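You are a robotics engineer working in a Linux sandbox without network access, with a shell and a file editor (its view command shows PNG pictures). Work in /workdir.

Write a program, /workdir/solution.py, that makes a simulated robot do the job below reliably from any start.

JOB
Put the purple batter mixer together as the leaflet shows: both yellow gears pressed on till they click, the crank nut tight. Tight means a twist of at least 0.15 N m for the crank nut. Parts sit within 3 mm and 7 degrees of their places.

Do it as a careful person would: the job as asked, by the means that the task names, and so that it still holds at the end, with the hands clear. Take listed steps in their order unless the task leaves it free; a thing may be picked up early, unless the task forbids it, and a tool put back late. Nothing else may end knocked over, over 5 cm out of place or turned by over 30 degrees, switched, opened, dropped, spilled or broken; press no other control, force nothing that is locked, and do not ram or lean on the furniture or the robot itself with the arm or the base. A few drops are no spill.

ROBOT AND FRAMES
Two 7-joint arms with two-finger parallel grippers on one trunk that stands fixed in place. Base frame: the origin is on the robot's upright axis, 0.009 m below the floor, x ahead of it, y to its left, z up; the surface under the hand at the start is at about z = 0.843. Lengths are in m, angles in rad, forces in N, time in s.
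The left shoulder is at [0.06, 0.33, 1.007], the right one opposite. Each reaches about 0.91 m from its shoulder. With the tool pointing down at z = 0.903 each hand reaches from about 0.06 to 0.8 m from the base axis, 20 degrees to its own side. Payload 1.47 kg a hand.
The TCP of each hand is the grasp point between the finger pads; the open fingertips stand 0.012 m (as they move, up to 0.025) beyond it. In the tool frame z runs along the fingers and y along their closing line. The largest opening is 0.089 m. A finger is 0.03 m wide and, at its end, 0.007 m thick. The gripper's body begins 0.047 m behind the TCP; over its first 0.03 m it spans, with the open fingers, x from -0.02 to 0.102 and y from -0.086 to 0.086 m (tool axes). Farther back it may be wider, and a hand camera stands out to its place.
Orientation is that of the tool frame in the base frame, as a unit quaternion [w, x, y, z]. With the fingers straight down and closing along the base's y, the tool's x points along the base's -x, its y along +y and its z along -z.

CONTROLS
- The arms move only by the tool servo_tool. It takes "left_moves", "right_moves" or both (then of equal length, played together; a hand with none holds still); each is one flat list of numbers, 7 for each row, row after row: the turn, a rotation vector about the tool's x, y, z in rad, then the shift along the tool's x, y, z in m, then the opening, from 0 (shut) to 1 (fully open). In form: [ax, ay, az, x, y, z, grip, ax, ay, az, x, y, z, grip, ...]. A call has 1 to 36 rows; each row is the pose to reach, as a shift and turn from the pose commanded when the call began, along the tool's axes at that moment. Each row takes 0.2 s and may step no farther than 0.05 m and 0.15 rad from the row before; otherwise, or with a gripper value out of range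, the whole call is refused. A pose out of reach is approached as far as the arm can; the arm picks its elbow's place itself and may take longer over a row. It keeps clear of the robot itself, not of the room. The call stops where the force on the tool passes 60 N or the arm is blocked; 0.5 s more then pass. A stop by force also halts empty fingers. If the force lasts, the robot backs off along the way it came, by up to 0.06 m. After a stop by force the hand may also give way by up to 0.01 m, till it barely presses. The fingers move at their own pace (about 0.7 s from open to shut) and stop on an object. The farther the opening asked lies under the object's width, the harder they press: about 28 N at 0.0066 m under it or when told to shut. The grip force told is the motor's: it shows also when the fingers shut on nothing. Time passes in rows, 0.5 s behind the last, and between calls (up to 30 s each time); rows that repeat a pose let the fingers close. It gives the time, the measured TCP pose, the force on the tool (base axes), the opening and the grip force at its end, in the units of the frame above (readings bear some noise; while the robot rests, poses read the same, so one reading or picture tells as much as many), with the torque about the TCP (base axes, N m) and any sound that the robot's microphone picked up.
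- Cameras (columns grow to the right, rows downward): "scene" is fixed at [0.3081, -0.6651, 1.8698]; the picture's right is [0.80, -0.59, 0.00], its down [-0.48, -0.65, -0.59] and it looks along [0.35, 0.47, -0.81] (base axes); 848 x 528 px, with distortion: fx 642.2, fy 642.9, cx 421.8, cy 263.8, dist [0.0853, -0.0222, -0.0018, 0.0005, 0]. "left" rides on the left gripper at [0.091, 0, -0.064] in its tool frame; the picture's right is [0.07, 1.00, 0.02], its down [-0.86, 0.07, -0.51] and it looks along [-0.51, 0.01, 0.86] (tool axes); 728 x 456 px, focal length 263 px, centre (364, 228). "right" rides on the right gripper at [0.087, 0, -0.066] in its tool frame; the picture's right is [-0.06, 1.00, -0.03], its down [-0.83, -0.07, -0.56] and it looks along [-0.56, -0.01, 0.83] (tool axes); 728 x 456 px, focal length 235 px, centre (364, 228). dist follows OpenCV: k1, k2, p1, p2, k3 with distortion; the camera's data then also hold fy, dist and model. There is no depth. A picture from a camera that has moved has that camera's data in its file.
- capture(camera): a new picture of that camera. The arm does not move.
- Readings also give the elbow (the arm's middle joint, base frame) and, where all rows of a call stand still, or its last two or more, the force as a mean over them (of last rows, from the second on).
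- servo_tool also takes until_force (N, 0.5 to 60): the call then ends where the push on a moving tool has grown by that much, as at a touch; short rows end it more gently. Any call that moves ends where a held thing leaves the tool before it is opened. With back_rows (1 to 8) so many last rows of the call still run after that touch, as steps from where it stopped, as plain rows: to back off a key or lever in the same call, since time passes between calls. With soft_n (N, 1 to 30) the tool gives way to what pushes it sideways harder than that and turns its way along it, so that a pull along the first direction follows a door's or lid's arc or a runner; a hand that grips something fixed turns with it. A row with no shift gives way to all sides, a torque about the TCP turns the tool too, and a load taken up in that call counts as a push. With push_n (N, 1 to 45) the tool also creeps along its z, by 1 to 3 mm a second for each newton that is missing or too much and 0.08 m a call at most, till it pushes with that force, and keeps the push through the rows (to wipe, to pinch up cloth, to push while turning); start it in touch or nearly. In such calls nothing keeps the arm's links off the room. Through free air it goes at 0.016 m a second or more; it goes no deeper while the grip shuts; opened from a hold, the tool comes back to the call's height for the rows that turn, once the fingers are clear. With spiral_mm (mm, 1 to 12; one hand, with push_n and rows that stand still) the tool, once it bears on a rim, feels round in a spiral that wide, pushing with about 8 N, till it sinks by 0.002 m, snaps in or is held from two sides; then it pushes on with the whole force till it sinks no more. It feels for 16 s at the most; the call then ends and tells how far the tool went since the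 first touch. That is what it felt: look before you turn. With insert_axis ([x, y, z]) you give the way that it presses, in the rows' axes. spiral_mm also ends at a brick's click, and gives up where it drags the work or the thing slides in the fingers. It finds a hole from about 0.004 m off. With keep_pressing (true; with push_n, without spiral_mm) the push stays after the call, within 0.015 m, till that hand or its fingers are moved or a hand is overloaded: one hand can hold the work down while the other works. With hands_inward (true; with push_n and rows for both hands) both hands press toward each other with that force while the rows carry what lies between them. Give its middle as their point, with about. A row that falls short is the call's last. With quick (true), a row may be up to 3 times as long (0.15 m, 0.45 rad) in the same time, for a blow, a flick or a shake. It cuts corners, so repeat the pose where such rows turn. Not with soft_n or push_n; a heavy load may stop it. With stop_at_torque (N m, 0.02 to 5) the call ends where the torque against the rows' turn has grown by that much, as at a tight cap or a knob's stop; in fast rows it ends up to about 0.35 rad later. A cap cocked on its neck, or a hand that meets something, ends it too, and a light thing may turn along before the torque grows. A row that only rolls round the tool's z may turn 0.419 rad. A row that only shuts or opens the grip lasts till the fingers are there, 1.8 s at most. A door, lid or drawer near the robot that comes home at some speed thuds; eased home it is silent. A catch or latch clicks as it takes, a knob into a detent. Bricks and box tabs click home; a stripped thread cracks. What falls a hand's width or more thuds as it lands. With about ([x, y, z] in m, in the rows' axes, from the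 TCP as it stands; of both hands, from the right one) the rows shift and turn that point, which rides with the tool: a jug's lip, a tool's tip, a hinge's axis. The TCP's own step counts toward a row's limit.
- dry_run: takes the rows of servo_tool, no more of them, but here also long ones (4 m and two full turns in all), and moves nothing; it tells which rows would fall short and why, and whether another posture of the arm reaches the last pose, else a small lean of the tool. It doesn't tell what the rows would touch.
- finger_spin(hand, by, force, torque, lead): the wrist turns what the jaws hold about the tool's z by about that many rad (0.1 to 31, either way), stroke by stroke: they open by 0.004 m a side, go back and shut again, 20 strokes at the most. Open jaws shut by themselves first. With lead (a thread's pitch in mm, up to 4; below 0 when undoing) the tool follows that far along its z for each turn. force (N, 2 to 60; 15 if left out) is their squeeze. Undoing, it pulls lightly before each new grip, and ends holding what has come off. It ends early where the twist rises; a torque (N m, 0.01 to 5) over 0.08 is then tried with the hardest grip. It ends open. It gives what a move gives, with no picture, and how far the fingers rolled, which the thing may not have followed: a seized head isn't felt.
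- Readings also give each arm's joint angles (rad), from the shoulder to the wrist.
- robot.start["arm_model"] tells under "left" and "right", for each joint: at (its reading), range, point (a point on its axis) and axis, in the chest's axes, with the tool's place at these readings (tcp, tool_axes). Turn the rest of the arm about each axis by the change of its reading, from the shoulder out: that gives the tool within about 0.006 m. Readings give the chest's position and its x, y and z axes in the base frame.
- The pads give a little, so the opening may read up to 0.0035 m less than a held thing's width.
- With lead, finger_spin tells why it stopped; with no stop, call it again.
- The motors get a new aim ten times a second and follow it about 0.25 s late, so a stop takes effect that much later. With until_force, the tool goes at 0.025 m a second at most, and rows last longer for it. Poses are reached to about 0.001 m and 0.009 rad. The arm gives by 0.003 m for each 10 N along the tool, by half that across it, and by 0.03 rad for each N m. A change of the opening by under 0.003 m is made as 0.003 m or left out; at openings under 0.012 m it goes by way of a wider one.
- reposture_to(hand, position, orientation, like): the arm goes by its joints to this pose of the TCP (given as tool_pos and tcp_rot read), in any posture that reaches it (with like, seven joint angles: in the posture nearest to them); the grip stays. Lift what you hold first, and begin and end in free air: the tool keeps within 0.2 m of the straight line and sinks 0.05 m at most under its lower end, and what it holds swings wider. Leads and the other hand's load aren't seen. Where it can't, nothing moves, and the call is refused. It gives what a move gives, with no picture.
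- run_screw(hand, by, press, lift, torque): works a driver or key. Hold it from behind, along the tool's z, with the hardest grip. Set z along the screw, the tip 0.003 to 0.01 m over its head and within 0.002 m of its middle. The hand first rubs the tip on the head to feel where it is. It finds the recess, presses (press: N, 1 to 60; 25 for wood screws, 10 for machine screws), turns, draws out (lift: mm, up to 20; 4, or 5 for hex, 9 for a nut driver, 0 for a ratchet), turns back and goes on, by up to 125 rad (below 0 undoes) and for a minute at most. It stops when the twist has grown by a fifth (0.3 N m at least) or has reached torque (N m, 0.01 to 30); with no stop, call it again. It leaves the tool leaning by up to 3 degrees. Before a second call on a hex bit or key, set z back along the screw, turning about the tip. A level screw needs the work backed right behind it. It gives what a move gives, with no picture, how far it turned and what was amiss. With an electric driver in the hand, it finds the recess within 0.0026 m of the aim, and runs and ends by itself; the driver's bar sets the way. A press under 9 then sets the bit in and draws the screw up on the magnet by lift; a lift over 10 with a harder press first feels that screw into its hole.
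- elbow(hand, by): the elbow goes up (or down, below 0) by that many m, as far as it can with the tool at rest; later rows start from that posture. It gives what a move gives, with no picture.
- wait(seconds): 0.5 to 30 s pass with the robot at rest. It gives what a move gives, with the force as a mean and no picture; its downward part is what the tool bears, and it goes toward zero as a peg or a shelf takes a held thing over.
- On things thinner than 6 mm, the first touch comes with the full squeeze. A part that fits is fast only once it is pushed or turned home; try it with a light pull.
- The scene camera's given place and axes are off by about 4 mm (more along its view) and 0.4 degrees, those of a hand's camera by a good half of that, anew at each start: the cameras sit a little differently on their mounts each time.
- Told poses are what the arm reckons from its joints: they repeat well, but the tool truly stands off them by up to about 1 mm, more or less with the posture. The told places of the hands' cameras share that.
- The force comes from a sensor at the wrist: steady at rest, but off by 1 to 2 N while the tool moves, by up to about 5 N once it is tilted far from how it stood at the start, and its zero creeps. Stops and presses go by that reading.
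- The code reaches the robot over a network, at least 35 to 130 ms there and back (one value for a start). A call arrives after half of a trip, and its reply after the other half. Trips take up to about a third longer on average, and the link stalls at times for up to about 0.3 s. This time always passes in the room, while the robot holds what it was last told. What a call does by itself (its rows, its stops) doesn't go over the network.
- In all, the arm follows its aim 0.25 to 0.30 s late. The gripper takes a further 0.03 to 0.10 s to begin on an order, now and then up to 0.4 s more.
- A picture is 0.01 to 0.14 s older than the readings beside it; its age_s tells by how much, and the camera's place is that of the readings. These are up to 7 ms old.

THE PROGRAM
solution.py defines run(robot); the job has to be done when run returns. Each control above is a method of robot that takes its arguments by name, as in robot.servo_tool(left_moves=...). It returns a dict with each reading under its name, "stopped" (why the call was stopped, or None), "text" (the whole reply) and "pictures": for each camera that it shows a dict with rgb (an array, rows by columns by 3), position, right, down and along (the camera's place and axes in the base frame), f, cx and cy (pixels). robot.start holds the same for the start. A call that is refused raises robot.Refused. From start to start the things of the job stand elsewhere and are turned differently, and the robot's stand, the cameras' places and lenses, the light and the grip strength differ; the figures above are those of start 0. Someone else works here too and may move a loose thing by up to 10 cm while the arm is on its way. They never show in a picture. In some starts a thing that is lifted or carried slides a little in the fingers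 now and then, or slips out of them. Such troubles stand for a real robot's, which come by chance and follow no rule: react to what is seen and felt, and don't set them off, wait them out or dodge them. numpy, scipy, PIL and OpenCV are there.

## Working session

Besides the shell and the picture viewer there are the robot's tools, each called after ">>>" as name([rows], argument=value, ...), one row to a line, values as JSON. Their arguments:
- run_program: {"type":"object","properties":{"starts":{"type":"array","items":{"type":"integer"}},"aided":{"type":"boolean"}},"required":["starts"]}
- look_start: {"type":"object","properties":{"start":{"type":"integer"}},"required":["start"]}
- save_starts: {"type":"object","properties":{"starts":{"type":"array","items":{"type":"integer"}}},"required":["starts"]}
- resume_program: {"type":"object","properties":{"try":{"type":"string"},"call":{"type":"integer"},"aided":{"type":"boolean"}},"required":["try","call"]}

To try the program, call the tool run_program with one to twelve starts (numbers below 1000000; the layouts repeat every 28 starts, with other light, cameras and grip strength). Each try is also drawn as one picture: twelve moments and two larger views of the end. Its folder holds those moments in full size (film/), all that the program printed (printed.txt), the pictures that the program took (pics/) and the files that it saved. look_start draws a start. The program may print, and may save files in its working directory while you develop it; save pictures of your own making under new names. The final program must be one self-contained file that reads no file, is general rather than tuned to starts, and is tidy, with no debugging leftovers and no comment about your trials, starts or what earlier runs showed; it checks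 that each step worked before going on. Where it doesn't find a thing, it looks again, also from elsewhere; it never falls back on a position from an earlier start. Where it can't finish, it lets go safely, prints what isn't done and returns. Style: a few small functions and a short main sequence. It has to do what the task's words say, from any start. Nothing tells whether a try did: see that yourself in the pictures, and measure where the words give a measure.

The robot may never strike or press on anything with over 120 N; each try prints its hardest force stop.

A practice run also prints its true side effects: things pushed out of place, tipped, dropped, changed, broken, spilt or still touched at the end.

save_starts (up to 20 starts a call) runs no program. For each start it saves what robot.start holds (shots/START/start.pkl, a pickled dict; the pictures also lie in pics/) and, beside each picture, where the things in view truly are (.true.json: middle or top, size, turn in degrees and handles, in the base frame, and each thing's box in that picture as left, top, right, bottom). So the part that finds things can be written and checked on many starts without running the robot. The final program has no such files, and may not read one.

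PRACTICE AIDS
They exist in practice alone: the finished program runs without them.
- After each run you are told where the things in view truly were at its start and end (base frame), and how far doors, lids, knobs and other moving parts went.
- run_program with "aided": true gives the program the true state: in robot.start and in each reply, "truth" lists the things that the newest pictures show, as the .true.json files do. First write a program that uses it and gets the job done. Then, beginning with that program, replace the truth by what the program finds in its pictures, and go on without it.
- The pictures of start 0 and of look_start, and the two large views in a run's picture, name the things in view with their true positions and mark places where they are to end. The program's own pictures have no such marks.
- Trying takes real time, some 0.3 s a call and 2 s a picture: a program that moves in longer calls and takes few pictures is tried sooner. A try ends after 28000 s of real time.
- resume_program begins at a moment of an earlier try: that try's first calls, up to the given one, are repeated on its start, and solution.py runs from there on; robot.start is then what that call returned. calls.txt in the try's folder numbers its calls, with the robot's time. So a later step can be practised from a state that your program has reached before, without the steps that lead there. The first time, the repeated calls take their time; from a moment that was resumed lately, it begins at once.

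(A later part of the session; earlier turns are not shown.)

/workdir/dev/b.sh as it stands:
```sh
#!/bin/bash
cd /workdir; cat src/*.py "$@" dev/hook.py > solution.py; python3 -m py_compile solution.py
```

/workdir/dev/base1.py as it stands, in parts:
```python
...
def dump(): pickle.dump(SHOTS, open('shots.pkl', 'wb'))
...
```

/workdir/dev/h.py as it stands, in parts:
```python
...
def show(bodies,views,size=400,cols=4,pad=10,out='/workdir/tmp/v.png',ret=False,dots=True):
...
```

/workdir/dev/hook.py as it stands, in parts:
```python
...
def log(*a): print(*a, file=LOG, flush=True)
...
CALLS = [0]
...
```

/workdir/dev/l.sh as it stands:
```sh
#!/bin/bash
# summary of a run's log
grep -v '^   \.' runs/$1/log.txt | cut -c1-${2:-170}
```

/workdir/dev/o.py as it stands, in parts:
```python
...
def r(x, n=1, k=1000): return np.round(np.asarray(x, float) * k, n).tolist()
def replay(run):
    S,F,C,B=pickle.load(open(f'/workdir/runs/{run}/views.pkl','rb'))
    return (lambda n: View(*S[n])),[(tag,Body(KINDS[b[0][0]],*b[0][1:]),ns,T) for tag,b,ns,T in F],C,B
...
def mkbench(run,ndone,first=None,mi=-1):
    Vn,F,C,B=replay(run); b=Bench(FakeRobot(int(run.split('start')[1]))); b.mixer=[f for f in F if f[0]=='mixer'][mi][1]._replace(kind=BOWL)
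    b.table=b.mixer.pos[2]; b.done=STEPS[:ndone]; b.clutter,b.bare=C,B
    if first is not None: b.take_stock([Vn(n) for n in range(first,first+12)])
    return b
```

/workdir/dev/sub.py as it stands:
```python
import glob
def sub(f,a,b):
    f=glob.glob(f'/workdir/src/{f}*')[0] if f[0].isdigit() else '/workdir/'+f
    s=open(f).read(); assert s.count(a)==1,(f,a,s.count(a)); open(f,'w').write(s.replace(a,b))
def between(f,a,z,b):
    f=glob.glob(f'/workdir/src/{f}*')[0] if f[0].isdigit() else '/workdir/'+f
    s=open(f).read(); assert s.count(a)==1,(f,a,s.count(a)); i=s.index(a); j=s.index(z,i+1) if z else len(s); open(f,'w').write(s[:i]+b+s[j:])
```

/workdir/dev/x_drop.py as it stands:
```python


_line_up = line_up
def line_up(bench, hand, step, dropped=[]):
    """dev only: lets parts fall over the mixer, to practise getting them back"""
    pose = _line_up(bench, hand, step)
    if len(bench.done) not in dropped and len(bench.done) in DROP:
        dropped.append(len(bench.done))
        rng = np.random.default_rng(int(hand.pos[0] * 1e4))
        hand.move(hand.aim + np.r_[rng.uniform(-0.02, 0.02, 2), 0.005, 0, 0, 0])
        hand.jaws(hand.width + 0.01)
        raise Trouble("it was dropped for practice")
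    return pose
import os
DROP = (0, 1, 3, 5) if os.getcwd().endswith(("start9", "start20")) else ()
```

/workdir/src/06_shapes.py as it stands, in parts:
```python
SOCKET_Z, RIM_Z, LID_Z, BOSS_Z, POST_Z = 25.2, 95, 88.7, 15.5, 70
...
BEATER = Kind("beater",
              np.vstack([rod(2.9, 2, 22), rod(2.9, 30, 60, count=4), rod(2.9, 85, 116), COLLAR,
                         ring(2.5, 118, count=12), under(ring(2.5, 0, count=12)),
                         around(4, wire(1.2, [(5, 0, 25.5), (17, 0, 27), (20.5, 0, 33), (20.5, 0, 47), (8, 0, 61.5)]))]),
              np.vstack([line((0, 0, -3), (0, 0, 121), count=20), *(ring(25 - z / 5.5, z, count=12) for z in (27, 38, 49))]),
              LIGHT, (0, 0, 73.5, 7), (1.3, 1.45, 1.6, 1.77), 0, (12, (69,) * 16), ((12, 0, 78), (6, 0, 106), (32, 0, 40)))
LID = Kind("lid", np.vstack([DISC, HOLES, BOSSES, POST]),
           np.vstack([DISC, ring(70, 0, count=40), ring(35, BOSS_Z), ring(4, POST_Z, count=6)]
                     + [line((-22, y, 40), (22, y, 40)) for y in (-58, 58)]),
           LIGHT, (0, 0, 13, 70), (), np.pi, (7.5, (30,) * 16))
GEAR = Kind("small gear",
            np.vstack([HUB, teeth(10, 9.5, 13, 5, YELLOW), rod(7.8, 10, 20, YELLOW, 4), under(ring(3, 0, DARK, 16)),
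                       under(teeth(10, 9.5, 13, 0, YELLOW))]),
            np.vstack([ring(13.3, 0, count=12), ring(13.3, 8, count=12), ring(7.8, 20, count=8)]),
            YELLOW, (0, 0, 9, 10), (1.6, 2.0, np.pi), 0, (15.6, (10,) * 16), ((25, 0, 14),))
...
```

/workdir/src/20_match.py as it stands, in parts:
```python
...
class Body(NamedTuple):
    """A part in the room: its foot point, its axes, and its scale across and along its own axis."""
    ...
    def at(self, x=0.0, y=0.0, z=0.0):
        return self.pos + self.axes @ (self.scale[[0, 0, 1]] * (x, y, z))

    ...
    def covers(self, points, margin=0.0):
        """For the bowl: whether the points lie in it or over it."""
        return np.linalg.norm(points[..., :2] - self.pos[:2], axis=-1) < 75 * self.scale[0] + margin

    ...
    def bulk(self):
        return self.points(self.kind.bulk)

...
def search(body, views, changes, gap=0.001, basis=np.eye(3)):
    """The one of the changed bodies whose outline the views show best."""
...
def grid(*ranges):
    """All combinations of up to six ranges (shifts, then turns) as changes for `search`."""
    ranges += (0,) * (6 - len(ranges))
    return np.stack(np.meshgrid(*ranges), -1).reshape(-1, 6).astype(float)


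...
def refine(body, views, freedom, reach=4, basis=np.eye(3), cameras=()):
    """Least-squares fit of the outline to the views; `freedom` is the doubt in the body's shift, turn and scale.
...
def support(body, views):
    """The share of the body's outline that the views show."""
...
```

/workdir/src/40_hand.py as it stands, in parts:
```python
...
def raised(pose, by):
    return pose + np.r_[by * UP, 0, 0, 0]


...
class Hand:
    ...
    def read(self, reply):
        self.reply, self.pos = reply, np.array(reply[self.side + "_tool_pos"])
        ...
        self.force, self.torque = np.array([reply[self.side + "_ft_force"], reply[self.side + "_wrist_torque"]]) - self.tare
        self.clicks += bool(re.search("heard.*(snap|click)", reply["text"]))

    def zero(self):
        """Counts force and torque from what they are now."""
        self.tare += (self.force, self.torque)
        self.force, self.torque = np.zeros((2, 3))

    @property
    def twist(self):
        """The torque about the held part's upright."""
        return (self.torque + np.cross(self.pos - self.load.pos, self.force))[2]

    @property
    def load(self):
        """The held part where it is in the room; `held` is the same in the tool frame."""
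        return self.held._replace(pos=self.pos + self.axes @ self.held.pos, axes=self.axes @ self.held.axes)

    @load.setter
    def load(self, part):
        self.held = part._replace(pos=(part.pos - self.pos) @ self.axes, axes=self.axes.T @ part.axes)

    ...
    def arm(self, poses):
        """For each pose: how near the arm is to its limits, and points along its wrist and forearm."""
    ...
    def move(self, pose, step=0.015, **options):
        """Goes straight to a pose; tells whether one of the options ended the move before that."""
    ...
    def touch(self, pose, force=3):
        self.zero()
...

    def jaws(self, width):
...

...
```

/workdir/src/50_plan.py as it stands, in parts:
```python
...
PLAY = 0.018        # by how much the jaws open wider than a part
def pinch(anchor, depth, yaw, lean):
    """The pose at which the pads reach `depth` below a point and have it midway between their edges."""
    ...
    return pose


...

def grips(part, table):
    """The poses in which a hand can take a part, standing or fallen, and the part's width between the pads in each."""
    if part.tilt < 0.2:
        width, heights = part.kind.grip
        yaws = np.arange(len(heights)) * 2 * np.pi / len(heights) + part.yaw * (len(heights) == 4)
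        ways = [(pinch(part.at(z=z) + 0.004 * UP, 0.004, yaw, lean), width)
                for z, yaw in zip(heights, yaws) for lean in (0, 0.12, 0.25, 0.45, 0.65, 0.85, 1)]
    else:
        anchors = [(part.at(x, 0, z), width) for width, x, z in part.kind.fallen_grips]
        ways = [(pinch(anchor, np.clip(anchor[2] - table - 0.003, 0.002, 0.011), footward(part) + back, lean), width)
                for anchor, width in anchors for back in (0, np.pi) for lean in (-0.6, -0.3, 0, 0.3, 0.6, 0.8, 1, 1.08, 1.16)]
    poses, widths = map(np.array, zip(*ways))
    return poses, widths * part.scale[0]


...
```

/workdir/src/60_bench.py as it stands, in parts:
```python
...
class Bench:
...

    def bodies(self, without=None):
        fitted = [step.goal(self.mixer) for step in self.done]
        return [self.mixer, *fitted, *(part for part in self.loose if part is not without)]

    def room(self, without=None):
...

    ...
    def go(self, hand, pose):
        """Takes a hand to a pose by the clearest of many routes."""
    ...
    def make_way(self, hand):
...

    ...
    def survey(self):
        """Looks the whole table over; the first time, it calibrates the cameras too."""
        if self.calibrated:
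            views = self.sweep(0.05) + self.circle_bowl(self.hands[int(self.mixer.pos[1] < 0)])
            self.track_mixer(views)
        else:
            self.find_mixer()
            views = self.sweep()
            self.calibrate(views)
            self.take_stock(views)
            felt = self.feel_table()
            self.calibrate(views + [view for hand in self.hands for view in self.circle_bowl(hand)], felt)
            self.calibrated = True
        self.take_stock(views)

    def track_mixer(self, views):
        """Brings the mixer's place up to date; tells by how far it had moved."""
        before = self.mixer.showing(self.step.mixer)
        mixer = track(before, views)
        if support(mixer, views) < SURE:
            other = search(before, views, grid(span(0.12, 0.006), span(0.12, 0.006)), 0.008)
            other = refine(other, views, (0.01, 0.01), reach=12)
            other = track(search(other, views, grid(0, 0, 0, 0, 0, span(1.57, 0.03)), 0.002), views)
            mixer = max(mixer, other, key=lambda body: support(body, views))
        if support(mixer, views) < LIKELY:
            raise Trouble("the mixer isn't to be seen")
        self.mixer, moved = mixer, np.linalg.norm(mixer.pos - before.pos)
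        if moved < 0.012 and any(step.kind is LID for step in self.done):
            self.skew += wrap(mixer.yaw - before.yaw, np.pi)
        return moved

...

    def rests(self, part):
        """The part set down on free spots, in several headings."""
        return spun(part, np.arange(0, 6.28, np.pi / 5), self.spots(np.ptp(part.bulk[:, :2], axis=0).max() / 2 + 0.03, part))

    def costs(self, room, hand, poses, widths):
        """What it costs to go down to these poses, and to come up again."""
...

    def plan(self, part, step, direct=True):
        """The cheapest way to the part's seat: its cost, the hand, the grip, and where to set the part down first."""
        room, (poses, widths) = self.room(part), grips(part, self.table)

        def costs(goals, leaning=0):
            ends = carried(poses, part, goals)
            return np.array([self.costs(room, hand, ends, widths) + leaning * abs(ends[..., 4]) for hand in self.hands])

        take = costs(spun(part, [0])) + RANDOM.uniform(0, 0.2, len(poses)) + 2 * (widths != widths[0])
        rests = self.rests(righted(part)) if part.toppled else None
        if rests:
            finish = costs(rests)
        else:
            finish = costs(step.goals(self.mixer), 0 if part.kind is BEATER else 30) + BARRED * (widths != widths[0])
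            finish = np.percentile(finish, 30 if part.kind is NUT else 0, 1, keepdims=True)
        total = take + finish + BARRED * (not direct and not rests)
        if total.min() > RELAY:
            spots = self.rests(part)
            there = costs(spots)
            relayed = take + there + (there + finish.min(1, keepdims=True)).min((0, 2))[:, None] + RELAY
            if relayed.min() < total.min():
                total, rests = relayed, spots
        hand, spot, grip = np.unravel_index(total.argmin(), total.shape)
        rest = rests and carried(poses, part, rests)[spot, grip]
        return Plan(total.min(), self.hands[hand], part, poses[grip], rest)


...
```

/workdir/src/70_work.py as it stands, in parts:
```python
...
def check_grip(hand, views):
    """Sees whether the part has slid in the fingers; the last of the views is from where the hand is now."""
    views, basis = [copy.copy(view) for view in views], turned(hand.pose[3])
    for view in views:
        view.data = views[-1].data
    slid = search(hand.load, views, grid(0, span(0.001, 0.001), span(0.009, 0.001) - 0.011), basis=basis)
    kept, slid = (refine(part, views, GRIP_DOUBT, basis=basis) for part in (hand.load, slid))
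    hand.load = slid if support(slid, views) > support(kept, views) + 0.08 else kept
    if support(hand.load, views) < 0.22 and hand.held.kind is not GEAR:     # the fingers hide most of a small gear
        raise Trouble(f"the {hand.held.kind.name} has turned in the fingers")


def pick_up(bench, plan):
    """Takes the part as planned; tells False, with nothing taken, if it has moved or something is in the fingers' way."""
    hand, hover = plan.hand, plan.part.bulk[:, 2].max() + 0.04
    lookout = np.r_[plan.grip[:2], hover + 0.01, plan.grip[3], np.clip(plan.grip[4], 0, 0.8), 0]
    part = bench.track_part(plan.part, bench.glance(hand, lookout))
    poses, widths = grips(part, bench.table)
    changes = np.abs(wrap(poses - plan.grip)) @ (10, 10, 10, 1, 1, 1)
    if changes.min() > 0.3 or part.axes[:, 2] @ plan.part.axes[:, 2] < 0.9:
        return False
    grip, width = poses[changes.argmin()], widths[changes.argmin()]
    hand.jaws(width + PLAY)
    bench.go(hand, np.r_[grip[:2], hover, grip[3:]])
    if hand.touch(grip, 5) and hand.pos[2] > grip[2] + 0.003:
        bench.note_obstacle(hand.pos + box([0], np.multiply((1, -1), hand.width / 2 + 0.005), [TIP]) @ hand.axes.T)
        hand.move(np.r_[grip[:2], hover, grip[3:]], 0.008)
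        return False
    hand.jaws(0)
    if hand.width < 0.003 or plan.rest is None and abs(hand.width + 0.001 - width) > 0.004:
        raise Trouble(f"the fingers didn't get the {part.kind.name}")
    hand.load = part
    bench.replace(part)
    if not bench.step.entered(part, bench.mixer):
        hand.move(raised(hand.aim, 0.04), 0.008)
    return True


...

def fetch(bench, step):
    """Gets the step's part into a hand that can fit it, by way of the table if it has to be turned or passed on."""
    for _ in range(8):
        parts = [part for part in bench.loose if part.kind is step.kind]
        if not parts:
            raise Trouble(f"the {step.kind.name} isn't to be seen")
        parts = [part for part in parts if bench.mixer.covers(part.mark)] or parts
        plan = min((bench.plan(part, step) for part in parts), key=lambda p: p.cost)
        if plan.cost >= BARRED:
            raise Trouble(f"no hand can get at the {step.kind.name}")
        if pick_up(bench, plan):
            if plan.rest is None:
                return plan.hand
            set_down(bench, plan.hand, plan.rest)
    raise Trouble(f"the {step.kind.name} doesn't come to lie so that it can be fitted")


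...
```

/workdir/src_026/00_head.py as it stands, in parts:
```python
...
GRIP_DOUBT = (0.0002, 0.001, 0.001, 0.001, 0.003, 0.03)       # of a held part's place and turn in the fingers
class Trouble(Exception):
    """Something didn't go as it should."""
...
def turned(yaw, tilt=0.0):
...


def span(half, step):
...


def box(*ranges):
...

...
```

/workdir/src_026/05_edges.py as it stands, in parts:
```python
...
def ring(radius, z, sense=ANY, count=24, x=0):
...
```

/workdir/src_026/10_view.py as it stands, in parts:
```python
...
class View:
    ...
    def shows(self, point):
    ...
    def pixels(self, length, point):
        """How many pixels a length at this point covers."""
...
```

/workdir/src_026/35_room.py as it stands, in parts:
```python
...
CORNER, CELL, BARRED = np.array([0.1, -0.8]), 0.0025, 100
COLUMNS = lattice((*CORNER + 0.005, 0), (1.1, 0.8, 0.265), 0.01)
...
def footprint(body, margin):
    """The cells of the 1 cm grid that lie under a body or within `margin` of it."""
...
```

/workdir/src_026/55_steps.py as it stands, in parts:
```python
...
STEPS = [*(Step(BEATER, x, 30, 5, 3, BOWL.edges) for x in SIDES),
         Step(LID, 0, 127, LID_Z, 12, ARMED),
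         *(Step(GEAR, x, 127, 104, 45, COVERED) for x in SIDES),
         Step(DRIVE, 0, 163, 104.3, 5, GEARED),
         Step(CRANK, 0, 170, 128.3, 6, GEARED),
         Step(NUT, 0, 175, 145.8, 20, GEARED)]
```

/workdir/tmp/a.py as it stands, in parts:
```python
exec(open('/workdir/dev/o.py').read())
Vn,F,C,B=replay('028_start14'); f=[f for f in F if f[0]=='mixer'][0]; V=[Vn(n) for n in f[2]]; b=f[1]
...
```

View /workdir/tmp/v.png

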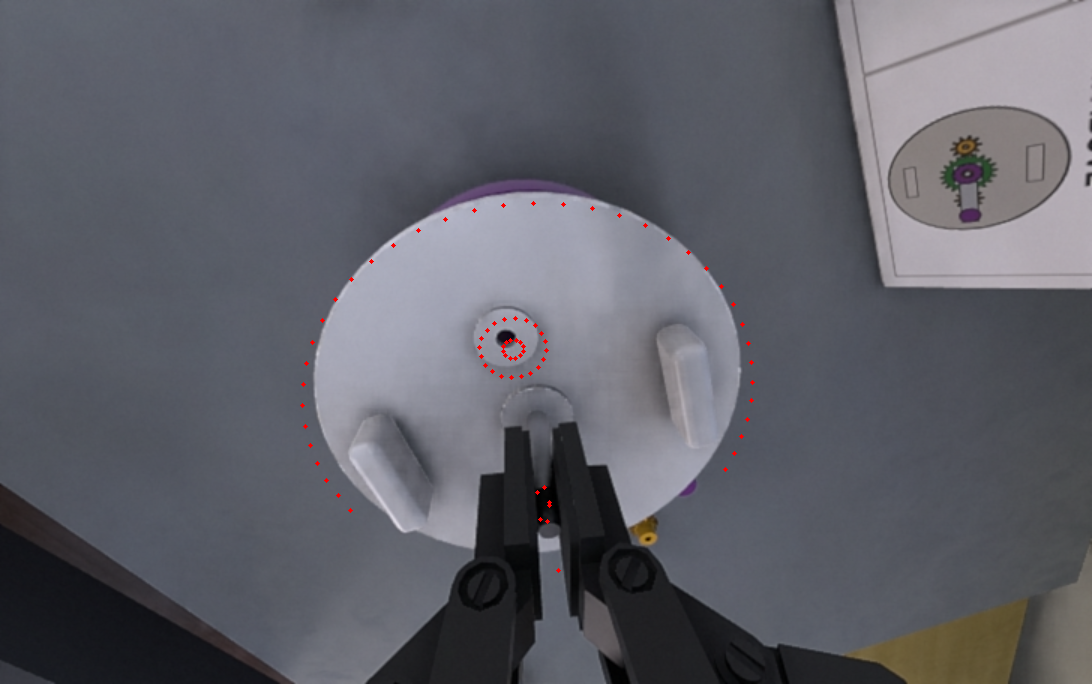

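```bash
cd /workdir && bash dev/l.sh 030_start9 170 | grep -v '^stock \(lid\|small\|drive\|crank\)' | sed -n '5,36p'; ls runs/030_start9/film | tail -3
```

```text
stock beater at [785.0, -41.0, 835.0] yaw 104 tilt 0 ERR [-0.2, 0.4, -0.5] true yaw -31.0 tilt 0 0.64
stock beater at [816.0, 55.0, 836.0] yaw 175 tilt 0 ERR [-0.4, -0.4, 0.2] true yaw -121.0 tilt 0 0.56
plan 105 beater 1.1 right [0.78, -0.04, 0.87, 0.0, 0.65, 0.0] 
part [25, 26, 27] beater at [785.0, -41.0, 836.0] yaw 104 tilt 0 ERR [0.1, 0.4, -0.4] true yaw -31.0 tilt 0 moved [0.3, -0.0, 0.2] 0.53
TROUBLE 125 the part slipped out of the fingers
mixer [28, 29, 30, 31, 32, 33, 34, 35, 36, 37, 38, 39, 40, 41, 42, 43] bowl at [531.0, -43.0, 825.0] yaw -7 tilt 0 ERR [0.6, 0.0, -0.2] true yaw -7.0 tilt 0 moved 0.2 ske
stock beater at [623.0, 31.0, 794.0] yaw 48 tilt 101 ERR [0.5, -0.7, 0.5] true yaw -120.0 tilt 102 0.57
stock beater at [815.0, 54.0, 837.0] yaw 2 tilt 0 ERR [-0.9, -0.7, 0.9] true yaw -121.0 tilt 0 0.53
plan 187 beater 1.0 left [0.81, 0.06, 0.88, 5.89, 0.65, 0.0] 
part [44, 45, 46] beater at [815.0, 54.0, 836.0] yaw 15 tilt 0 ERR [-0.6, -0.7, -0.3] true yaw -121.0 tilt 0 moved [0.3, -0.0, -1.2] 0.65
mixer [47, 48, 49] bowl at [531.0, -43.0, 825.0] yaw -7 tilt 0 ERR [0.6, 0.4, -0.4] true yaw -7.0 tilt 0 moved 0.4 skew 0.0 0.98
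held 49 beater at [566.0, -46.0, 937.0] yaw 38 tilt 0 ERR [-0.2, 0.7, -5.3] true yaw -97.0 tilt 0 slid [-3.2, -0.9, 4.1] [-0.2, 0.6, 0.5] 0.49
TROUBLE 223 it was dropped for practice
mixer [50, 51, 52, 53, 54, 55, 56, 57, 58, 59, 60, 61, 62, 63, 64, 65] bowl at [531.0, -43.0, 825.0] yaw -7 tilt 0 ERR [0.6, 0.0, -0.2] true yaw -7.0 tilt 0 moved 0.4 ske
stock beater at [509.0, -52.0, 812.0] yaw -118 tilt 62 ERR [0.5, -0.1, 0.1] true yaw -92.0 tilt 63 0.55
stock beater at [623.0, 31.0, 793.0] yaw -130 tilt 101 ERR [0.7, -0.5, 0.2] true yaw -120.0 tilt 102 0.57
plan 281 beater 9.5 left [0.5, -0.05, 0.84, 3.14, 0.3, 0.0] [0.38, 0.06, 0.85, -1.88, 0.3, 0.0]
part [66, 67, 68] beater at [509.0, -52.0, 811.0] yaw -121 tilt 62 ERR [0.5, 0.4, -0.9] true yaw -92.0 tilt 63 moved [0.0, 0.6, -1.0] 0.55
plan 310 beater 0.8 left [0.37, 0.05, 0.83, 4.4, -0.6, 0.0] 
part [69, 70, 71] beater at [381.0, 75.0, 793.0] yaw -30 tilt 102 ERR [0.3, -0.2, 0.2] true yaw -18.0 tilt 102 moved [-0.4, -0.1, -22.6] 0.62
plan 321 beater 5.6 left [0.37, 0.05, 0.81, 1.26, 1.0, 0.0] 
part [72, 73, 74] beater at [382.0, 75.0, 793.0] yaw -30 tilt 102 ERR [0.7, -0.4, 0.2] true yaw -18.0 tilt 102 moved [0.3, -0.2, -0.0] 0.62
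mixer [75, 76, 77] bowl at [531.0, -43.0, 825.0] yaw -7 tilt 0 ERR [0.7, 0.5, 0.1] true yaw -7.0 tilt 0 moved 0.5 skew 0.0 0.91
held 77 beater at [567.0, -48.0, 941.0] yaw -172 tilt 0 ERR [-0.0, 0.0, 0.2] true yaw 143.0 tilt 0 slid [0.6, -0.4, 0.7] [-3.4, -0.0, -3.7] 0.61
lower 359 [-0.4, -0.5, -0.2]
push_home 361 [-0.5, -0.3, -0.2]
TROUBLE 363 no hand can get at the beater
mixer [78, 79, 80, 81, 82, 83, 84, 85, 86, 87, 88, 89, 90, 91, 92, 93] bowl at [531.0, -43.0, 825.0] yaw -7 tilt 0 ERR [0.6, 0.3, -0.1] true yaw -7.0 tilt 0 moved 0.4 ske
stock beater at [623.0, 31.0, 794.0] yaw 47 tilt 102 ERR [0.7, -0.8, 0.7] true yaw -120.0 tilt 102 0.62
TROUBLE 427 no hand can get at the beater
mixer [94, 95, 96, 97, 98, 99, 100, 101, 102, 103, 104, 105, 106, 107, 108, 109] bowl at [531.0, -43.0, 825.0] yaw -7 tilt 0 ERR [0.6, 0.2, -0.2] true yaw -7.0 tilt 0 mov
stock beater at [623.0, 31.0, 794.0] yaw -109 tilt 101 ERR [0.7, -0.7, 0.5] true yaw -120.0 tilt 102 0.59
09_1123s.png
10_1382s.png
11_1555s.png
```

```bash
cd /workdir && python3 - <<'E'
exec(open('/workdir/dev/o.py').read())
b=mkbench('030_start9',1,94)
Vn,F,C,B=replay('030_start9')
p=[p for p in b.loose if p.kind is BEATER][0]
print(r(p.at(z=0)),r(p.at(z=118)),r(b.mixer.pos),b.mixer.scale)
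poses,w=grips(p,b.table); room=b.room(p)
for h in b.hands: print(np.round(b.costs(room,h,poses,w)).astype(int).reshape(6,-1).tolist())
V=sorted([Vn(n) for n in range(94,110) if Vn(n).shows(p.mark)],key=lambda v:-v.pixels(1,p.mark))[:3]
show([p],V,pad=70,cols=3)
pickle.dump(([(q.kind.name,*q[1:]) for q in b.loose],b.clutter,b.bare),open('tmp/b9.pkl','wb'))
E
```

```text
[669.9, 3.4, 808.1] [575.6, 59.5, 781.6] [530.6, -42.8, 779.3] [0.001 0.001]
[[745, 321, 323, 360, 1124, 2383, 4744, 4911, 5064], [2278, 3564, 3678, 2021, 2459, 2662, 2722, 2734, 2715], [642, 328, 333, 348, 1174, 3481, 4756, 4916, 5017], [2149, 3528, 3670, 2018, 2349, 2549, 2741, 2806, 2884], [568, 456, 285, 341, 704, 2650, 4785, 4826, 4986], [2512, 3594, 1975, 2162, 2288, 2471, 2633, 2690, 2744]]
[[592, 321, 323, 359, 373, 360, 389, 390, 428], [373, 359, 324, 322, 594, 707, 693, 677, 635], [535, 329, 333, 347, 346, 331, 376, 377, 377], [346, 347, 333, 329, 535, 635, 746, 783, 833], [362, 338, 285, 341, 342, 372, 370, 371, 385], [343, 342, 288, 339, 362, 463, 557, 591, 621]]
```

View /workdir/tmp/v.png

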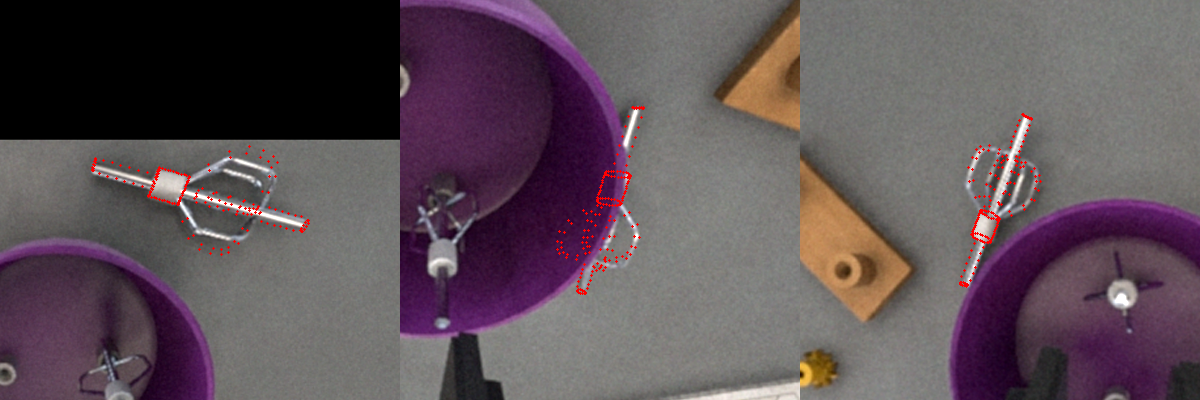

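```bash
cd /workdir && cat > dev/mc.py <<'E'
# how often a part that fell near the mixer can't be taken
exec(open('/workdir/dev/o.py').read())
b=mkbench('030_start9',0); L,b.clutter,b.bare=pickle.load(open('tmp/b9.pkl','rb')); b.clutter[:]=0
rng=np.random.default_rng(1)
for k,tilts in ((1,(1.78,)),(3,(0,2.0,np.pi)),(5,(0,2.05,np.pi)),(6,(0,1.6,-1.6)),(7,(0,1.57))):
    step=STEPS[k]; b.done=STEPS[:k]
    if len(sys.argv)>1 and str(k) not in sys.argv[1]: continue
    for tilt in tilts:
        res=[]
        while len(res)<30:
            a,d=rng.uniform(0,6.28),rng.uniform(0.08,0.17)
            p=Body(step.kind,b.mixer.pos+d*np.array([np.cos(a),np.sin(a),0]),turned(rng.uniform(0,6.28),tilt),b.mixer.scale)
            p=p._replace(pos=p.pos-np.r_[p.bulk[:,:2].mean(0)-p.pos[:2],p.bulk[:,2].min()-b.table])
            if b.mixer.covers(p.bulk,-0.008).any(): continue
            b.loose=[p]; poses,w=grips(p,b.table); room=b.room(p)
            res.append((d,min(b.costs(room,h,poses,w).min() for h in b.hands),b.plan(p,step).cost))
        res=np.array(res); bad=res[:,2]>=BARRED
        print(step.kind.name,'%.1f'%tilt,'no take',(res[:,1]>=BARRED).sum(),'no plan',bad.sum(),'of 30; d',r(np.sort(res[bad,0]),0),flush=True)
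E
(python3 dev/mc.py 135 > tmp/a.txt & python3 dev/mc.py 67 > tmp/b.txt; wait; cat tmp/a.txt tmp/b.txt)
```

```text
beater 1.8 no take 3 no plan 3 of 30; d [92.0, 94.0, 104.0]
small gear 0.0 no take 7 no plan 7 of 30; d [91.0, 94.0, 97.0, 99.0, 100.0, 104.0, 105.0]
small gear 2.0 no take 12 no plan 12 of 30; d [86.0, 86.0, 86.0, 89.0, 96.0, 103.0, 103.0, 108.0, 112.0, 115.0, 121.0, 122.0]
small gear 3.1 no take 20 no plan 20 of 30; d [85.0, 85.0, 86.0, 91.0, 91.0, 96.0, 102.0, 103.0, 105.0, 105.0, 109.0, 112.0, 112.0, 114.0, 120.0, 122.0, 123.0, 124.0, 132.0, 135.0]
drive gear 0.0 no take 6 no plan 6 of 30; d [99.0, 106.0, 108.0, 108.0, 108.0, 112.0]
drive gear 2.0 no take 15 no plan 15 of 30; d [100.0, 104.0, 109.0, 110.0, 112.0, 112.0, 118.0, 122.0, 124.0, 125.0, 125.0, 129.0, 131.0, 146.0, 146.0]
drive gear 3.1 no take 12 no plan 12 of 30; d [103.0, 105.0, 105.0, 106.0, 107.0, 109.0, 115.0, 123.0, 125.0, 127.0, 134.0, 135.0]
crank 0.0 no take 6 no plan 6 of 30; d [92.0, 94.0, 96.0, 102.0, 103.0, 114.0]
crank 1.6 no take 6 no plan 6 of 30; d [104.0, 120.0, 121.0, 125.0, 125.0, 169.0]
crank -1.6 no take 8 no plan 8 of 30; d [102.0, 125.0, 126.0, 132.0, 135.0, 135.0, 142.0, 148.0]
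crank nut 0.0 no take 6 no plan 6 of 30; d [85.0, 91.0, 99.0, 103.0, 105.0, 117.0]
crank nut 1.6 no take 8 no plan 9 of 30; d [84.0, 95.0, 95.0, 106.0, 108.0, 108.0, 118.0, 131.0, 136.0]
```

```bash
cd /workdir && PYTHONPATH=dev python3 - <<'E'
from sub import *
sub('50','def grips(part, table):','def grips(part):')
sub('50','''        anchors = [(part.at(x, 0, z), width) for width, x, z in part.kind.fallen_grips]
''','''        anchors, floor = [(part.at(x, 0, z), width) for width, x, z in part.kind.fallen_grips], part.bulk[:, 2].min()
''')
sub('50','anchor[2] - table - 0.003','anchor[2] - floor - 0.003')
sub('60','grips(part, self.table)','grips(part)')
sub('70','grips(part, bench.table)','grips(part)')
sub('dev/mc.py','grips(p,b.table)','grips(p)')
between('70','''    slid = search(hand.load, views''','''        raise Trouble(f"the {hand.held.kind.name} has turned''','''    slides = grid(0, span(0.001, 0.001), span(0.01, 0.001) - 0.01, 0, 0, span(0.4 * (hand.held.kind is LID), 0.04))
    hand.load = refine(hand.load, views, GRIP_DOUBT, basis=basis)
    for seen, margin in ((views, 0.08), (views[-1:], 0.2)):
        slid = refine(search(hand.load, seen, slides, basis=basis), seen, GRIP_DOUBT, basis=basis)
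        if support(slid, seen) > support(hand.load, seen) + margin:
            hand.load = slid
    if support(hand.load, views[-1:]) < 0.2 and hand.held.kind is not GEAR:     # the fingers hide most of a small gear
''')
sub('60','''    def bodies(self, without=None):''','''    @property
    def covered(self):
        return any(step.kind is LID for step in self.done)

    def bodies(self, without=None):''')
sub('60','if moved < 0.012 and any(step.kind is LID for step in self.done):','if moved < 0.012 and self.covered:')
sub('60','''            self.track_mixer(views)
        else:''','''            with contextlib.suppress(Trouble):      # a lid that isn't fitted yet may hide it
                self.track_mixer(views)
        else:''')
sub('60','''    def rests(self, part):''','''    def way_from(self, part):
        """The short slide over free table that takes the mixer farthest from a part."""
        shifts = ring(45, 0)[:, :3] / 1000
        taken = ~self.bare | np.any([footprint(body, 0) for body in self.loose], 0)
        crowding = np.array([taken[self.mixer.covers(COLUMNS[:, :, 0] - shift)].sum() for shift in shifts])
        return shifts[np.argmax(np.linalg.norm(self.mixer.pos + shifts - part.mark, axis=1) - 0.002 * crowding)]

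    def rests(self, part):''')
sub('70','''def fetch(bench, step):''','''def slide_mixer(bench, shift):
    """Slides the mixer over the table, by the bowl's rim or by a rib of the lid."""
    (y, z), way = (55, LID_Z + 30) if bench.covered else (73, RIM_Z - 10), np.r_[shift, 0, 0, 0]
    poses = np.array([pinch(bench.mixer.at(0, side * y, z), 0.004, bench.mixer.yaw + back, lean)
                      for side, back, lean in box((1, -1), (0, np.pi), (0, 0.3))])
    costs = np.array([bench.costs(bench.room(), hand, poses, 0.01) + hand.arm(poses + way)[0] for hand in bench.hands])
    if costs.min() >= BARRED:
        raise Trouble("no hand can slide the mixer")
    hand, pose = bench.hands[costs.min(1).argmin()], poses[costs.min(0).argmin()]
    bench.make_way(hand)
    hand.jaws(0.01 + PLAY)
    bench.go(hand, raised(pose, 0.05))
    if not hand.touch(pose, 5):
        hand.jaws(0)
        hand.touch(pose + way, 10)
        bench.mixer = bench.mixer._replace(pos=bench.mixer.pos + (hand.pos - pose[:3]) * (1, 1, 0))
        hand.jaws(0.01 + PLAY)
    hand.move(raised(hand.aim, 0.06), 0.008)


def fetch(bench, step):''')
sub('70','''        if plan.cost >= BARRED:
            raise Trouble(f"no hand can get at the {step.kind.name}")
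        if pick_up(bench, plan):
            if plan.rest is None:''','''        if plan.cost >= BARRED:
            if bench.mixer.covers(plan.part.mark, -0.005) or not bench.mixer.covers(plan.part.mark, 0.09):
                raise Trouble(f"no hand can get at the {step.kind.name}")
            slide_mixer(bench, bench.way_from(plan.part))
        elif pick_up(bench, plan):
            if plan.rest is None:''')
E
cat > dev/mc2.py <<'E'
# how often a part that fell on the lid can't be taken
exec(open('/workdir/dev/o.py').read())
b=mkbench('030_start9',0); L,b.clutter,b.bare=pickle.load(open('tmp/b9.pkl','rb')); b.clutter[:]=0
rng=np.random.default_rng(1)
for k,tilts in ((3,(0,2.0,np.pi)),(5,(0,2.05)),(6,(0,1.6)),(7,(0,1.57))):
    step=STEPS[k]; b.done=STEPS[:k]
    for tilt in tilts:
        res=[]; n=0
        while len(res)<20 and n<600:
            n+=1
            a,d=rng.uniform(0,6.28),0.07*rng.uniform()**.5
            p=Body(step.kind,b.mixer.pos+d*np.array([np.cos(a),np.sin(a),0]),turned(rng.uniform(0,6.28),tilt),b.mixer.scale)
            p=p._replace(pos=p.pos-np.r_[p.bulk[:,:2].mean(0)-p.pos[:2],p.bulk[:,2].min()-b.mixer.at(z=102.2)[2]])
            b.loose=[p]; o=np.vstack([q.bulk for q in b.bodies(p)]); o=o[o[:,2]>b.mixer.at(z=106)[2]]
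            if np.linalg.norm(o[:,None,:2]-np.vstack([p.bulk,p.bulk.mean(0)])[:,:2],axis=2).min()<0.004: continue
            poses,w=grips(p); room=b.room(p)
            res.append((d,min(b.costs(room,h,poses,w).min() for h in b.hands),b.plan(p,step).cost))
        res=np.array(res); bad=res[:,2]>=BARRED
        print(step.kind.name,'%.1f'%tilt,'no take',(res[:,1]>=BARRED).sum(),'no plan',bad.sum(),'of',len(res),'; d',r(np.sort(res[bad,0]),0),flush=True)
E
python3 dev/mc2.py
```

```text
small gear 0.0 no take 0 no plan 0 of 20 ; d []
small gear 2.0 no take 7 no plan 7 of 20 ; d [25.0, 32.0, 33.0, 36.0, 39.0, 44.0, 61.0]
small gear 3.1 no take 9 no plan 9 of 20 ; d [22.0, 36.0, 37.0, 39.0, 42.0, 44.0, 45.0, 48.0, 50.0]
drive gear 0.0 no take 0 no plan 0 of 13 ; d []
drive gear 2.0 no take 11 no plan 11 of 20 ; d [36.0, 59.0, 59.0, 60.0, 63.0, 67.0, 67.0, 68.0, 68.0, 70.0, 70.0]
crank 0.0 no take 10 no plan 10 of 20 ; d [55.0, 61.0, 62.0, 64.0, 66.0, 66.0, 68.0, 68.0, 69.0, 70.0]
crank 1.6 no take 8 no plan 8 of 20 ; d [37.0, 46.0, 47.0, 49.0, 49.0, 54.0, 55.0, 69.0]
crank nut 0.0 no take 8 no plan 8 of 20 ; d [43.0, 44.0, 45.0, 48.0, 52.0, 53.0, 53.0, 53.0]
crank nut 1.6 no take 15 no plan 15 of 20 ; d [44.0, 46.0, 46.0, 53.0, 53.0, 54.0, 55.0, 56.0, 59.0, 60.0, 62.0, 64.0, 64.0, 65.0, 68.0]
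```

```bash
cd /workdir && sed 's/^rng=/PLAY=0.002\nrng=/' dev/mc2.py > tmp/mc3.py && python3 tmp/mc3.py | cut -c1-50
```

```text
small gear 0.0 no take 0 no plan 0 of 20 ; d []
small gear 2.0 no take 6 no plan 6 of 20 ; d [25.0
small gear 3.1 no take 11 no plan 11 of 20 ; d [22
drive gear 0.0 no take 0 no plan 0 of 13 ; d []
drive gear 2.0 no take 13 no plan 13 of 20 ; d [36
crank 0.0 no take 4 no plan 4 of 20 ; d [62.0, 66.
crank 1.6 no take 7 no plan 7 of 20 ; d [46.0, 47.
crank nut 0.0 no take 5 no plan 5 of 20 ; d [43.0,
crank nut 1.6 no take 14 no plan 14 of 20 ; d [43.
```

```bash
cd /workdir && cat >> dev/x_drop.py <<'E'
_fetch = fetch
def fetch(bench, step, slid=[]):
    """dev only: practises sliding the mixer"""
    if os.getcwd().endswith("start20") and len(bench.done) in (1, 4, 7) and len(bench.done) not in slid:
        slid.append(len(bench.done))
        shift = bench.way_from([p for p in bench.loose if p.kind is step.kind][0]); log('slide', CALLS[0], r(shift))
        slide_mixer(bench, shift)
    return _fetch(bench, step)
E
sed -i 's/^DROP = .*/DROP = (3, 4, 5, 6, 7) if os.getcwd().endswith("start9") else ()/' dev/x_drop.py; bash dev/b.sh dev/x_drop.py
```

```text
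(no output)
```

>>> run_program(starts=[24,6,14,9,20,16], aided=true)

```text
start 24: the program ran to its end; ended at 1386 s after 691 calls; force stops 0; side effects: none; picture: runs/031_start24/film.png
truly, at the start (base frame, m): mixer bowl middle [0.595, -0.208, 0.771], turned -105.0 degrees; wire beater middle [0.49, -0.026, 0.741], turned 169.0 degrees; wire beater middle [0.52, 0.027, 0.741], turned 172.0 degrees; mixer lid middle [0.452, -0.417, 0.759], turned -79.0 degrees; drive gear middle [0.611, 0.134, 0.746], turned 57.0 degrees; mixer crank middle [0.607, -0.368, 0.744], turned -33.0 degrees; small gear middle [0.586, -0.438, 0.737], turned 5.0 degrees; small gear middle [0.384, 0.046, 0.737], turned 11.0 degrees; crank nut middle [0.727, -0.045, 0.735], turned -60.0 degrees; coffee crock middle [0.507, 0.318, 0.808], turned -99.0 degrees; beater holder middle [0.607, 0.02, 0.741], turned -93.0 degrees; flour cup middle [0.356, -0.575, 0.775], turned -82.0 degrees
truly, at the end (base frame, m): mixer bowl middle [0.603, -0.208, 0.771], turned -117.0 degrees; mixer lid middle [0.603, -0.209, 0.839], turned -116.0 degrees; drive gear middle [0.602, -0.209, 0.839], turned 65.0 degrees; mixer crank middle [0.614, -0.184, 0.859], turned 65.0 degrees; small gear middle [0.618, -0.179, 0.831], turned 162.0 degrees; small gear middle [0.588, -0.238, 0.831], turned 60.0 degrees; crank nut middle [0.603, -0.209, 0.866], turned 125.0 degrees; flour cup middle [0.356, -0.575, 0.775], turned -82.0 degrees; coffee crock middle [0.507, 0.318, 0.808], turned -99.0 degrees
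The nut holds a twist of 0.22 N m.
The mixer is put together.

start 6: the program ran to its end; ended at 2073 s after 1077 calls; force stops 0; side effects: none; picture: runs/031_start6/film.png
truly, at the start (base frame, m): mixer bowl middle [0.633, -0.132, 0.793], turned 73.0 degrees; wire beater middle [0.54, 0.086, 0.757], turned -114.0 degrees; wire beater middle [0.615, -0.031, 0.757], turned 143.0 degrees; mixer lid middle [0.432, -0.284, 0.78], turned -100.0 degrees; drive gear middle [0.743, 0.161, 0.765], turned 29.0 degrees; mixer crank middle [0.674, -0.289, 0.763], turned 121.0 degrees; small gear middle [0.573, -0.281, 0.754], turned -38.0 degrees; small gear middle [0.667, 0.179, 0.754], turned 9.0 degrees; crank nut middle [0.774, -0.114, 0.752], turned -79.0 degrees; beater holder middle [0.612, 0.092, 0.76], turned -79.0 degrees; stoneware beaker middle [0.573, -0.422, 0.79], turned 169.0 degrees; coffee crock middle [0.775, 0.348, 0.823], turned -153.0 degrees
truly, at the end (base frame, m): mixer bowl middle [0.639, -0.134, 0.793], turned 70.0 degrees; drive gear middle [0.638, -0.134, 0.873], turned 163.0 degrees; crank nut middle [0.638, -0.135, 0.903], turned 6.0 degrees; stoneware beaker middle [0.573, -0.422, 0.79], turned 169.0 degrees; sealed dip tub middle [0.485, 0.742, 0.726], turned -85.0 degrees
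The nut holds a twist of 0.23 N m.
The mixer is put together.

start 14: the program ran to its end; ended at 2798 s after 1397 calls; force stops 0; side effects: none; picture: runs/031_start14/film.png
truly, at the start (base frame, m): mixer bowl middle [0.493, -0.02, 0.74], turned -144.0 degrees; wire beater middle [0.585, 0.364, 0.711], turned 110.0 degrees; wire beater middle [0.495, 0.262, 0.711], turned 32.0 degrees; mixer lid middle [0.621, -0.163, 0.729], turned -98.0 degrees; drive gear middle [0.835, -0.335, 0.716], turned -103.0 degrees; mixer crank middle [0.692, 0.155, 0.714], turned -98.0 degrees; small gear middle [0.612, -0.051, 0.707], turned -128.0 degrees; small gear middle [0.597, -0.355, 0.707], turned -22.0 degrees; crank nut middle [0.674, 0.054, 0.705], turned -43.0 degrees; beater holder middle [0.637, 0.215, 0.711], turned -120.0 degrees
truly, at the end (base frame, m): mixer bowl middle [0.499, -0.022, 0.74], turned -146.0 degrees; wire beater middle [0.525, -0.004, 0.755], turned -74.0 degrees; mixer lid middle [0.498, -0.022, 0.808], turned -145.0 degrees; drive gear middle [0.498, -0.022, 0.809], turned 124.0 degrees; mixer crank middle [0.476, -0.037, 0.828], turned -146.0 degrees; small gear middle [0.471, -0.041, 0.801], turned -67.0 degrees; small gear middle [0.524, -0.003, 0.801], turned 7.0 degrees; crank nut middle [0.498, -0.022, 0.835], turned 20.0 degrees; preserving jar middle [0.605, -0.566, 0.775], turned -51.0 degrees
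Looking again, since the part slipped out of the fingers.
Looking again, since the part slipped out of the fingers.
Looking again, since the fingers didn't get the beater.
Looking again, since the lid doesn't go home.
Looking again, since the fingers didn't get the small gear.
Looking again, since the crank doesn't go home.
The nut holds a twist of 0.22 N m.
The mixer is put together.

start 9: the program ran to its end; ended at 2081 s after 1171 calls; force stops 0; side effects: none; picture: runs/031_start9/film.png
truly, at the start (base frame, m): mixer bowl middle [0.53, -0.043, 0.825], turned -7.0 degrees; wire beater middle [0.785, -0.041, 0.836], turned -31.0 degrees; wire beater middle [0.816, 0.055, 0.836], turned -121.0 degrees; mixer lid middle [0.557, -0.228, 0.813], turned -178.0 degrees; drive gear middle [0.612, 0.307, 0.798], turned 102.0 degrees; mixer crank middle [0.675, -0.442, 0.797], turned -55.0 degrees; small gear middle [0.522, 0.17, 0.789], turned 121.0 degrees; small gear middle [0.704, -0.184, 0.789], turned -64.0 degrees; crank nut middle [0.515, 0.221, 0.787], turned 7.0 degrees; beater holder middle [0.615, 0.15, 0.794], turned -138.0 degrees
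truly, at the end (base frame, m): mixer bowl middle [0.533, -0.041, 0.825], turned -5.0 degrees; mixer lid middle [0.534, -0.041, 0.898], turned 174.0 degrees; drive gear middle [0.499, -0.076, 0.894], turned 112.0 degrees; mixer crank middle [0.675, -0.442, 0.797], turned -55.0 degrees; small gear middle [0.498, -0.037, 0.889], turned 101.0 degrees; small gear middle [0.57, -0.045, 0.889], turned -84.0 degrees; crank nut middle [0.515, 0.221, 0.787], turned 7.0 degrees; pepper mill middle [0.567, -0.565, 0.905], turned 21.0 degrees
Looking again, since it was dropped for practice.
Looking again, since it was dropped for practice.
Looking again, since no hand can get at the small gear.
Looking again, since no hand can get at the small gear.
Looking again, since the small gear doesn't come to lie so that it can be fitted.
Looking again, since it was dropped for practice.
Looking again, since no hand can get at the drive gear.
Looking again, since no hand can get at the drive gear.
Looking again, since no hand can get at the drive gear.
Looking again, since no hand can get at the drive gear.
Not fitted: drive gear, crank, crank nut

start 20: the program ran to its end; ended at 1673 s after 806 calls; force stops 0; side effects: none; picture: runs/031_start20/film.png
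truly, at the start (base frame, m): mixer bowl middle [0.386, -0.046, 0.699], turned 150.0 degrees; wire beater middle [0.728, 0.102, 0.667], turned 121.0 degrees; wire beater middle [0.577, 0.252, 0.667], turned -85.0 degrees; mixer lid middle [0.596, -0.287, 0.687], turned -85.0 degrees; drive gear middle [0.681, -0.043, 0.673], turned 48.0 degrees; mixer crank middle [0.438, 0.117, 0.671], turned -65.0 degrees; small gear middle [0.688, -0.171, 0.664], turned 112.0 degrees; small gear middle [0.69, 0.149, 0.664], turned -64.0 degrees; crank nut middle [0.729, 0.229, 0.662], turned 117.0 degrees; beater holder middle [0.577, 0.138, 0.668], turned -137.0 degrees; plastic beaker middle [0.724, 0.413, 0.716], turned 158.0 degrees
truly, at the end (base frame, m): mixer bowl middle [0.311, -0.099, 0.699], turned 176.0 degrees; mixer lid middle [0.31, -0.098, 0.771], turned -11.0 degrees; drive gear middle [0.309, -0.097, 0.772], turned -101.0 degrees; mixer crank middle [0.336, -0.102, 0.792], turned -11.0 degrees; small gear middle [0.277, -0.091, 0.763], turned 60.0 degrees; small gear middle [0.343, -0.104, 0.763], turned -113.0 degrees; crank nut middle [0.31, -0.098, 0.8], turned -60.0 degrees
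Looking again, since the fingers didn't get the small gear.
The nut holds a twist of 0.30 N m.
The mixer is put together.

start 16: the program ran to its end; ended at 1604 s after 763 calls; force stops 0; side effects: none; picture: runs/031_start16/film.png
truly, at the start (base frame, m): mixer bowl middle [0.38, 0.176, 0.704], turned -170.0 degrees; wire beater middle [0.595, 0.498, 0.674], turned 97.0 degrees; wire beater middle [0.512, 0.25, 0.674], turned -88.0 degrees; mixer lid middle [0.386, -0.116, 0.692], turned 38.0 degrees; drive gear middle [0.342, 0.343, 0.678], turned -71.0 degrees; mixer crank middle [0.646, 0.039, 0.676], turned 102.0 degrees; small gear middle [0.409, 0.321, 0.668], turned -109.0 degrees; small gear middle [0.359, 0.054, 0.668], turned -23.0 degrees; crank nut middle [0.512, 0.05, 0.666], turned -93.0 degrees; beater holder middle [0.51, 0.395, 0.673], turned -77.0 degrees; tall jar middle [0.623, -0.133, 0.75], turned -109.0 degrees; flour cup middle [0.633, 0.367, 0.711], turned 142.0 degrees
truly, at the end (base frame, m): mixer bowl middle [0.382, 0.179, 0.704], turned -171.0 degrees; mixer lid middle [0.381, 0.177, 0.775], turned -170.0 degrees; drive gear middle [0.381, 0.178, 0.776], turned -171.0 degrees; mixer crank middle [0.411, 0.183, 0.796], turned 9.0 degrees; small gear middle [0.344, 0.171, 0.767], turned -103.0 degrees; small gear middle [0.419, 0.184, 0.767], turned 113.0 degrees; crank nut middle [0.381, 0.177, 0.803], turned -117.0 degrees; beater holder middle [0.51, 0.395, 0.673], turned -77.0 degrees; flour cup middle [0.633, 0.367, 0.711], turned 142.0 degrees
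The nut holds a twist of 0.29 N m.
The mixer is put together.
```

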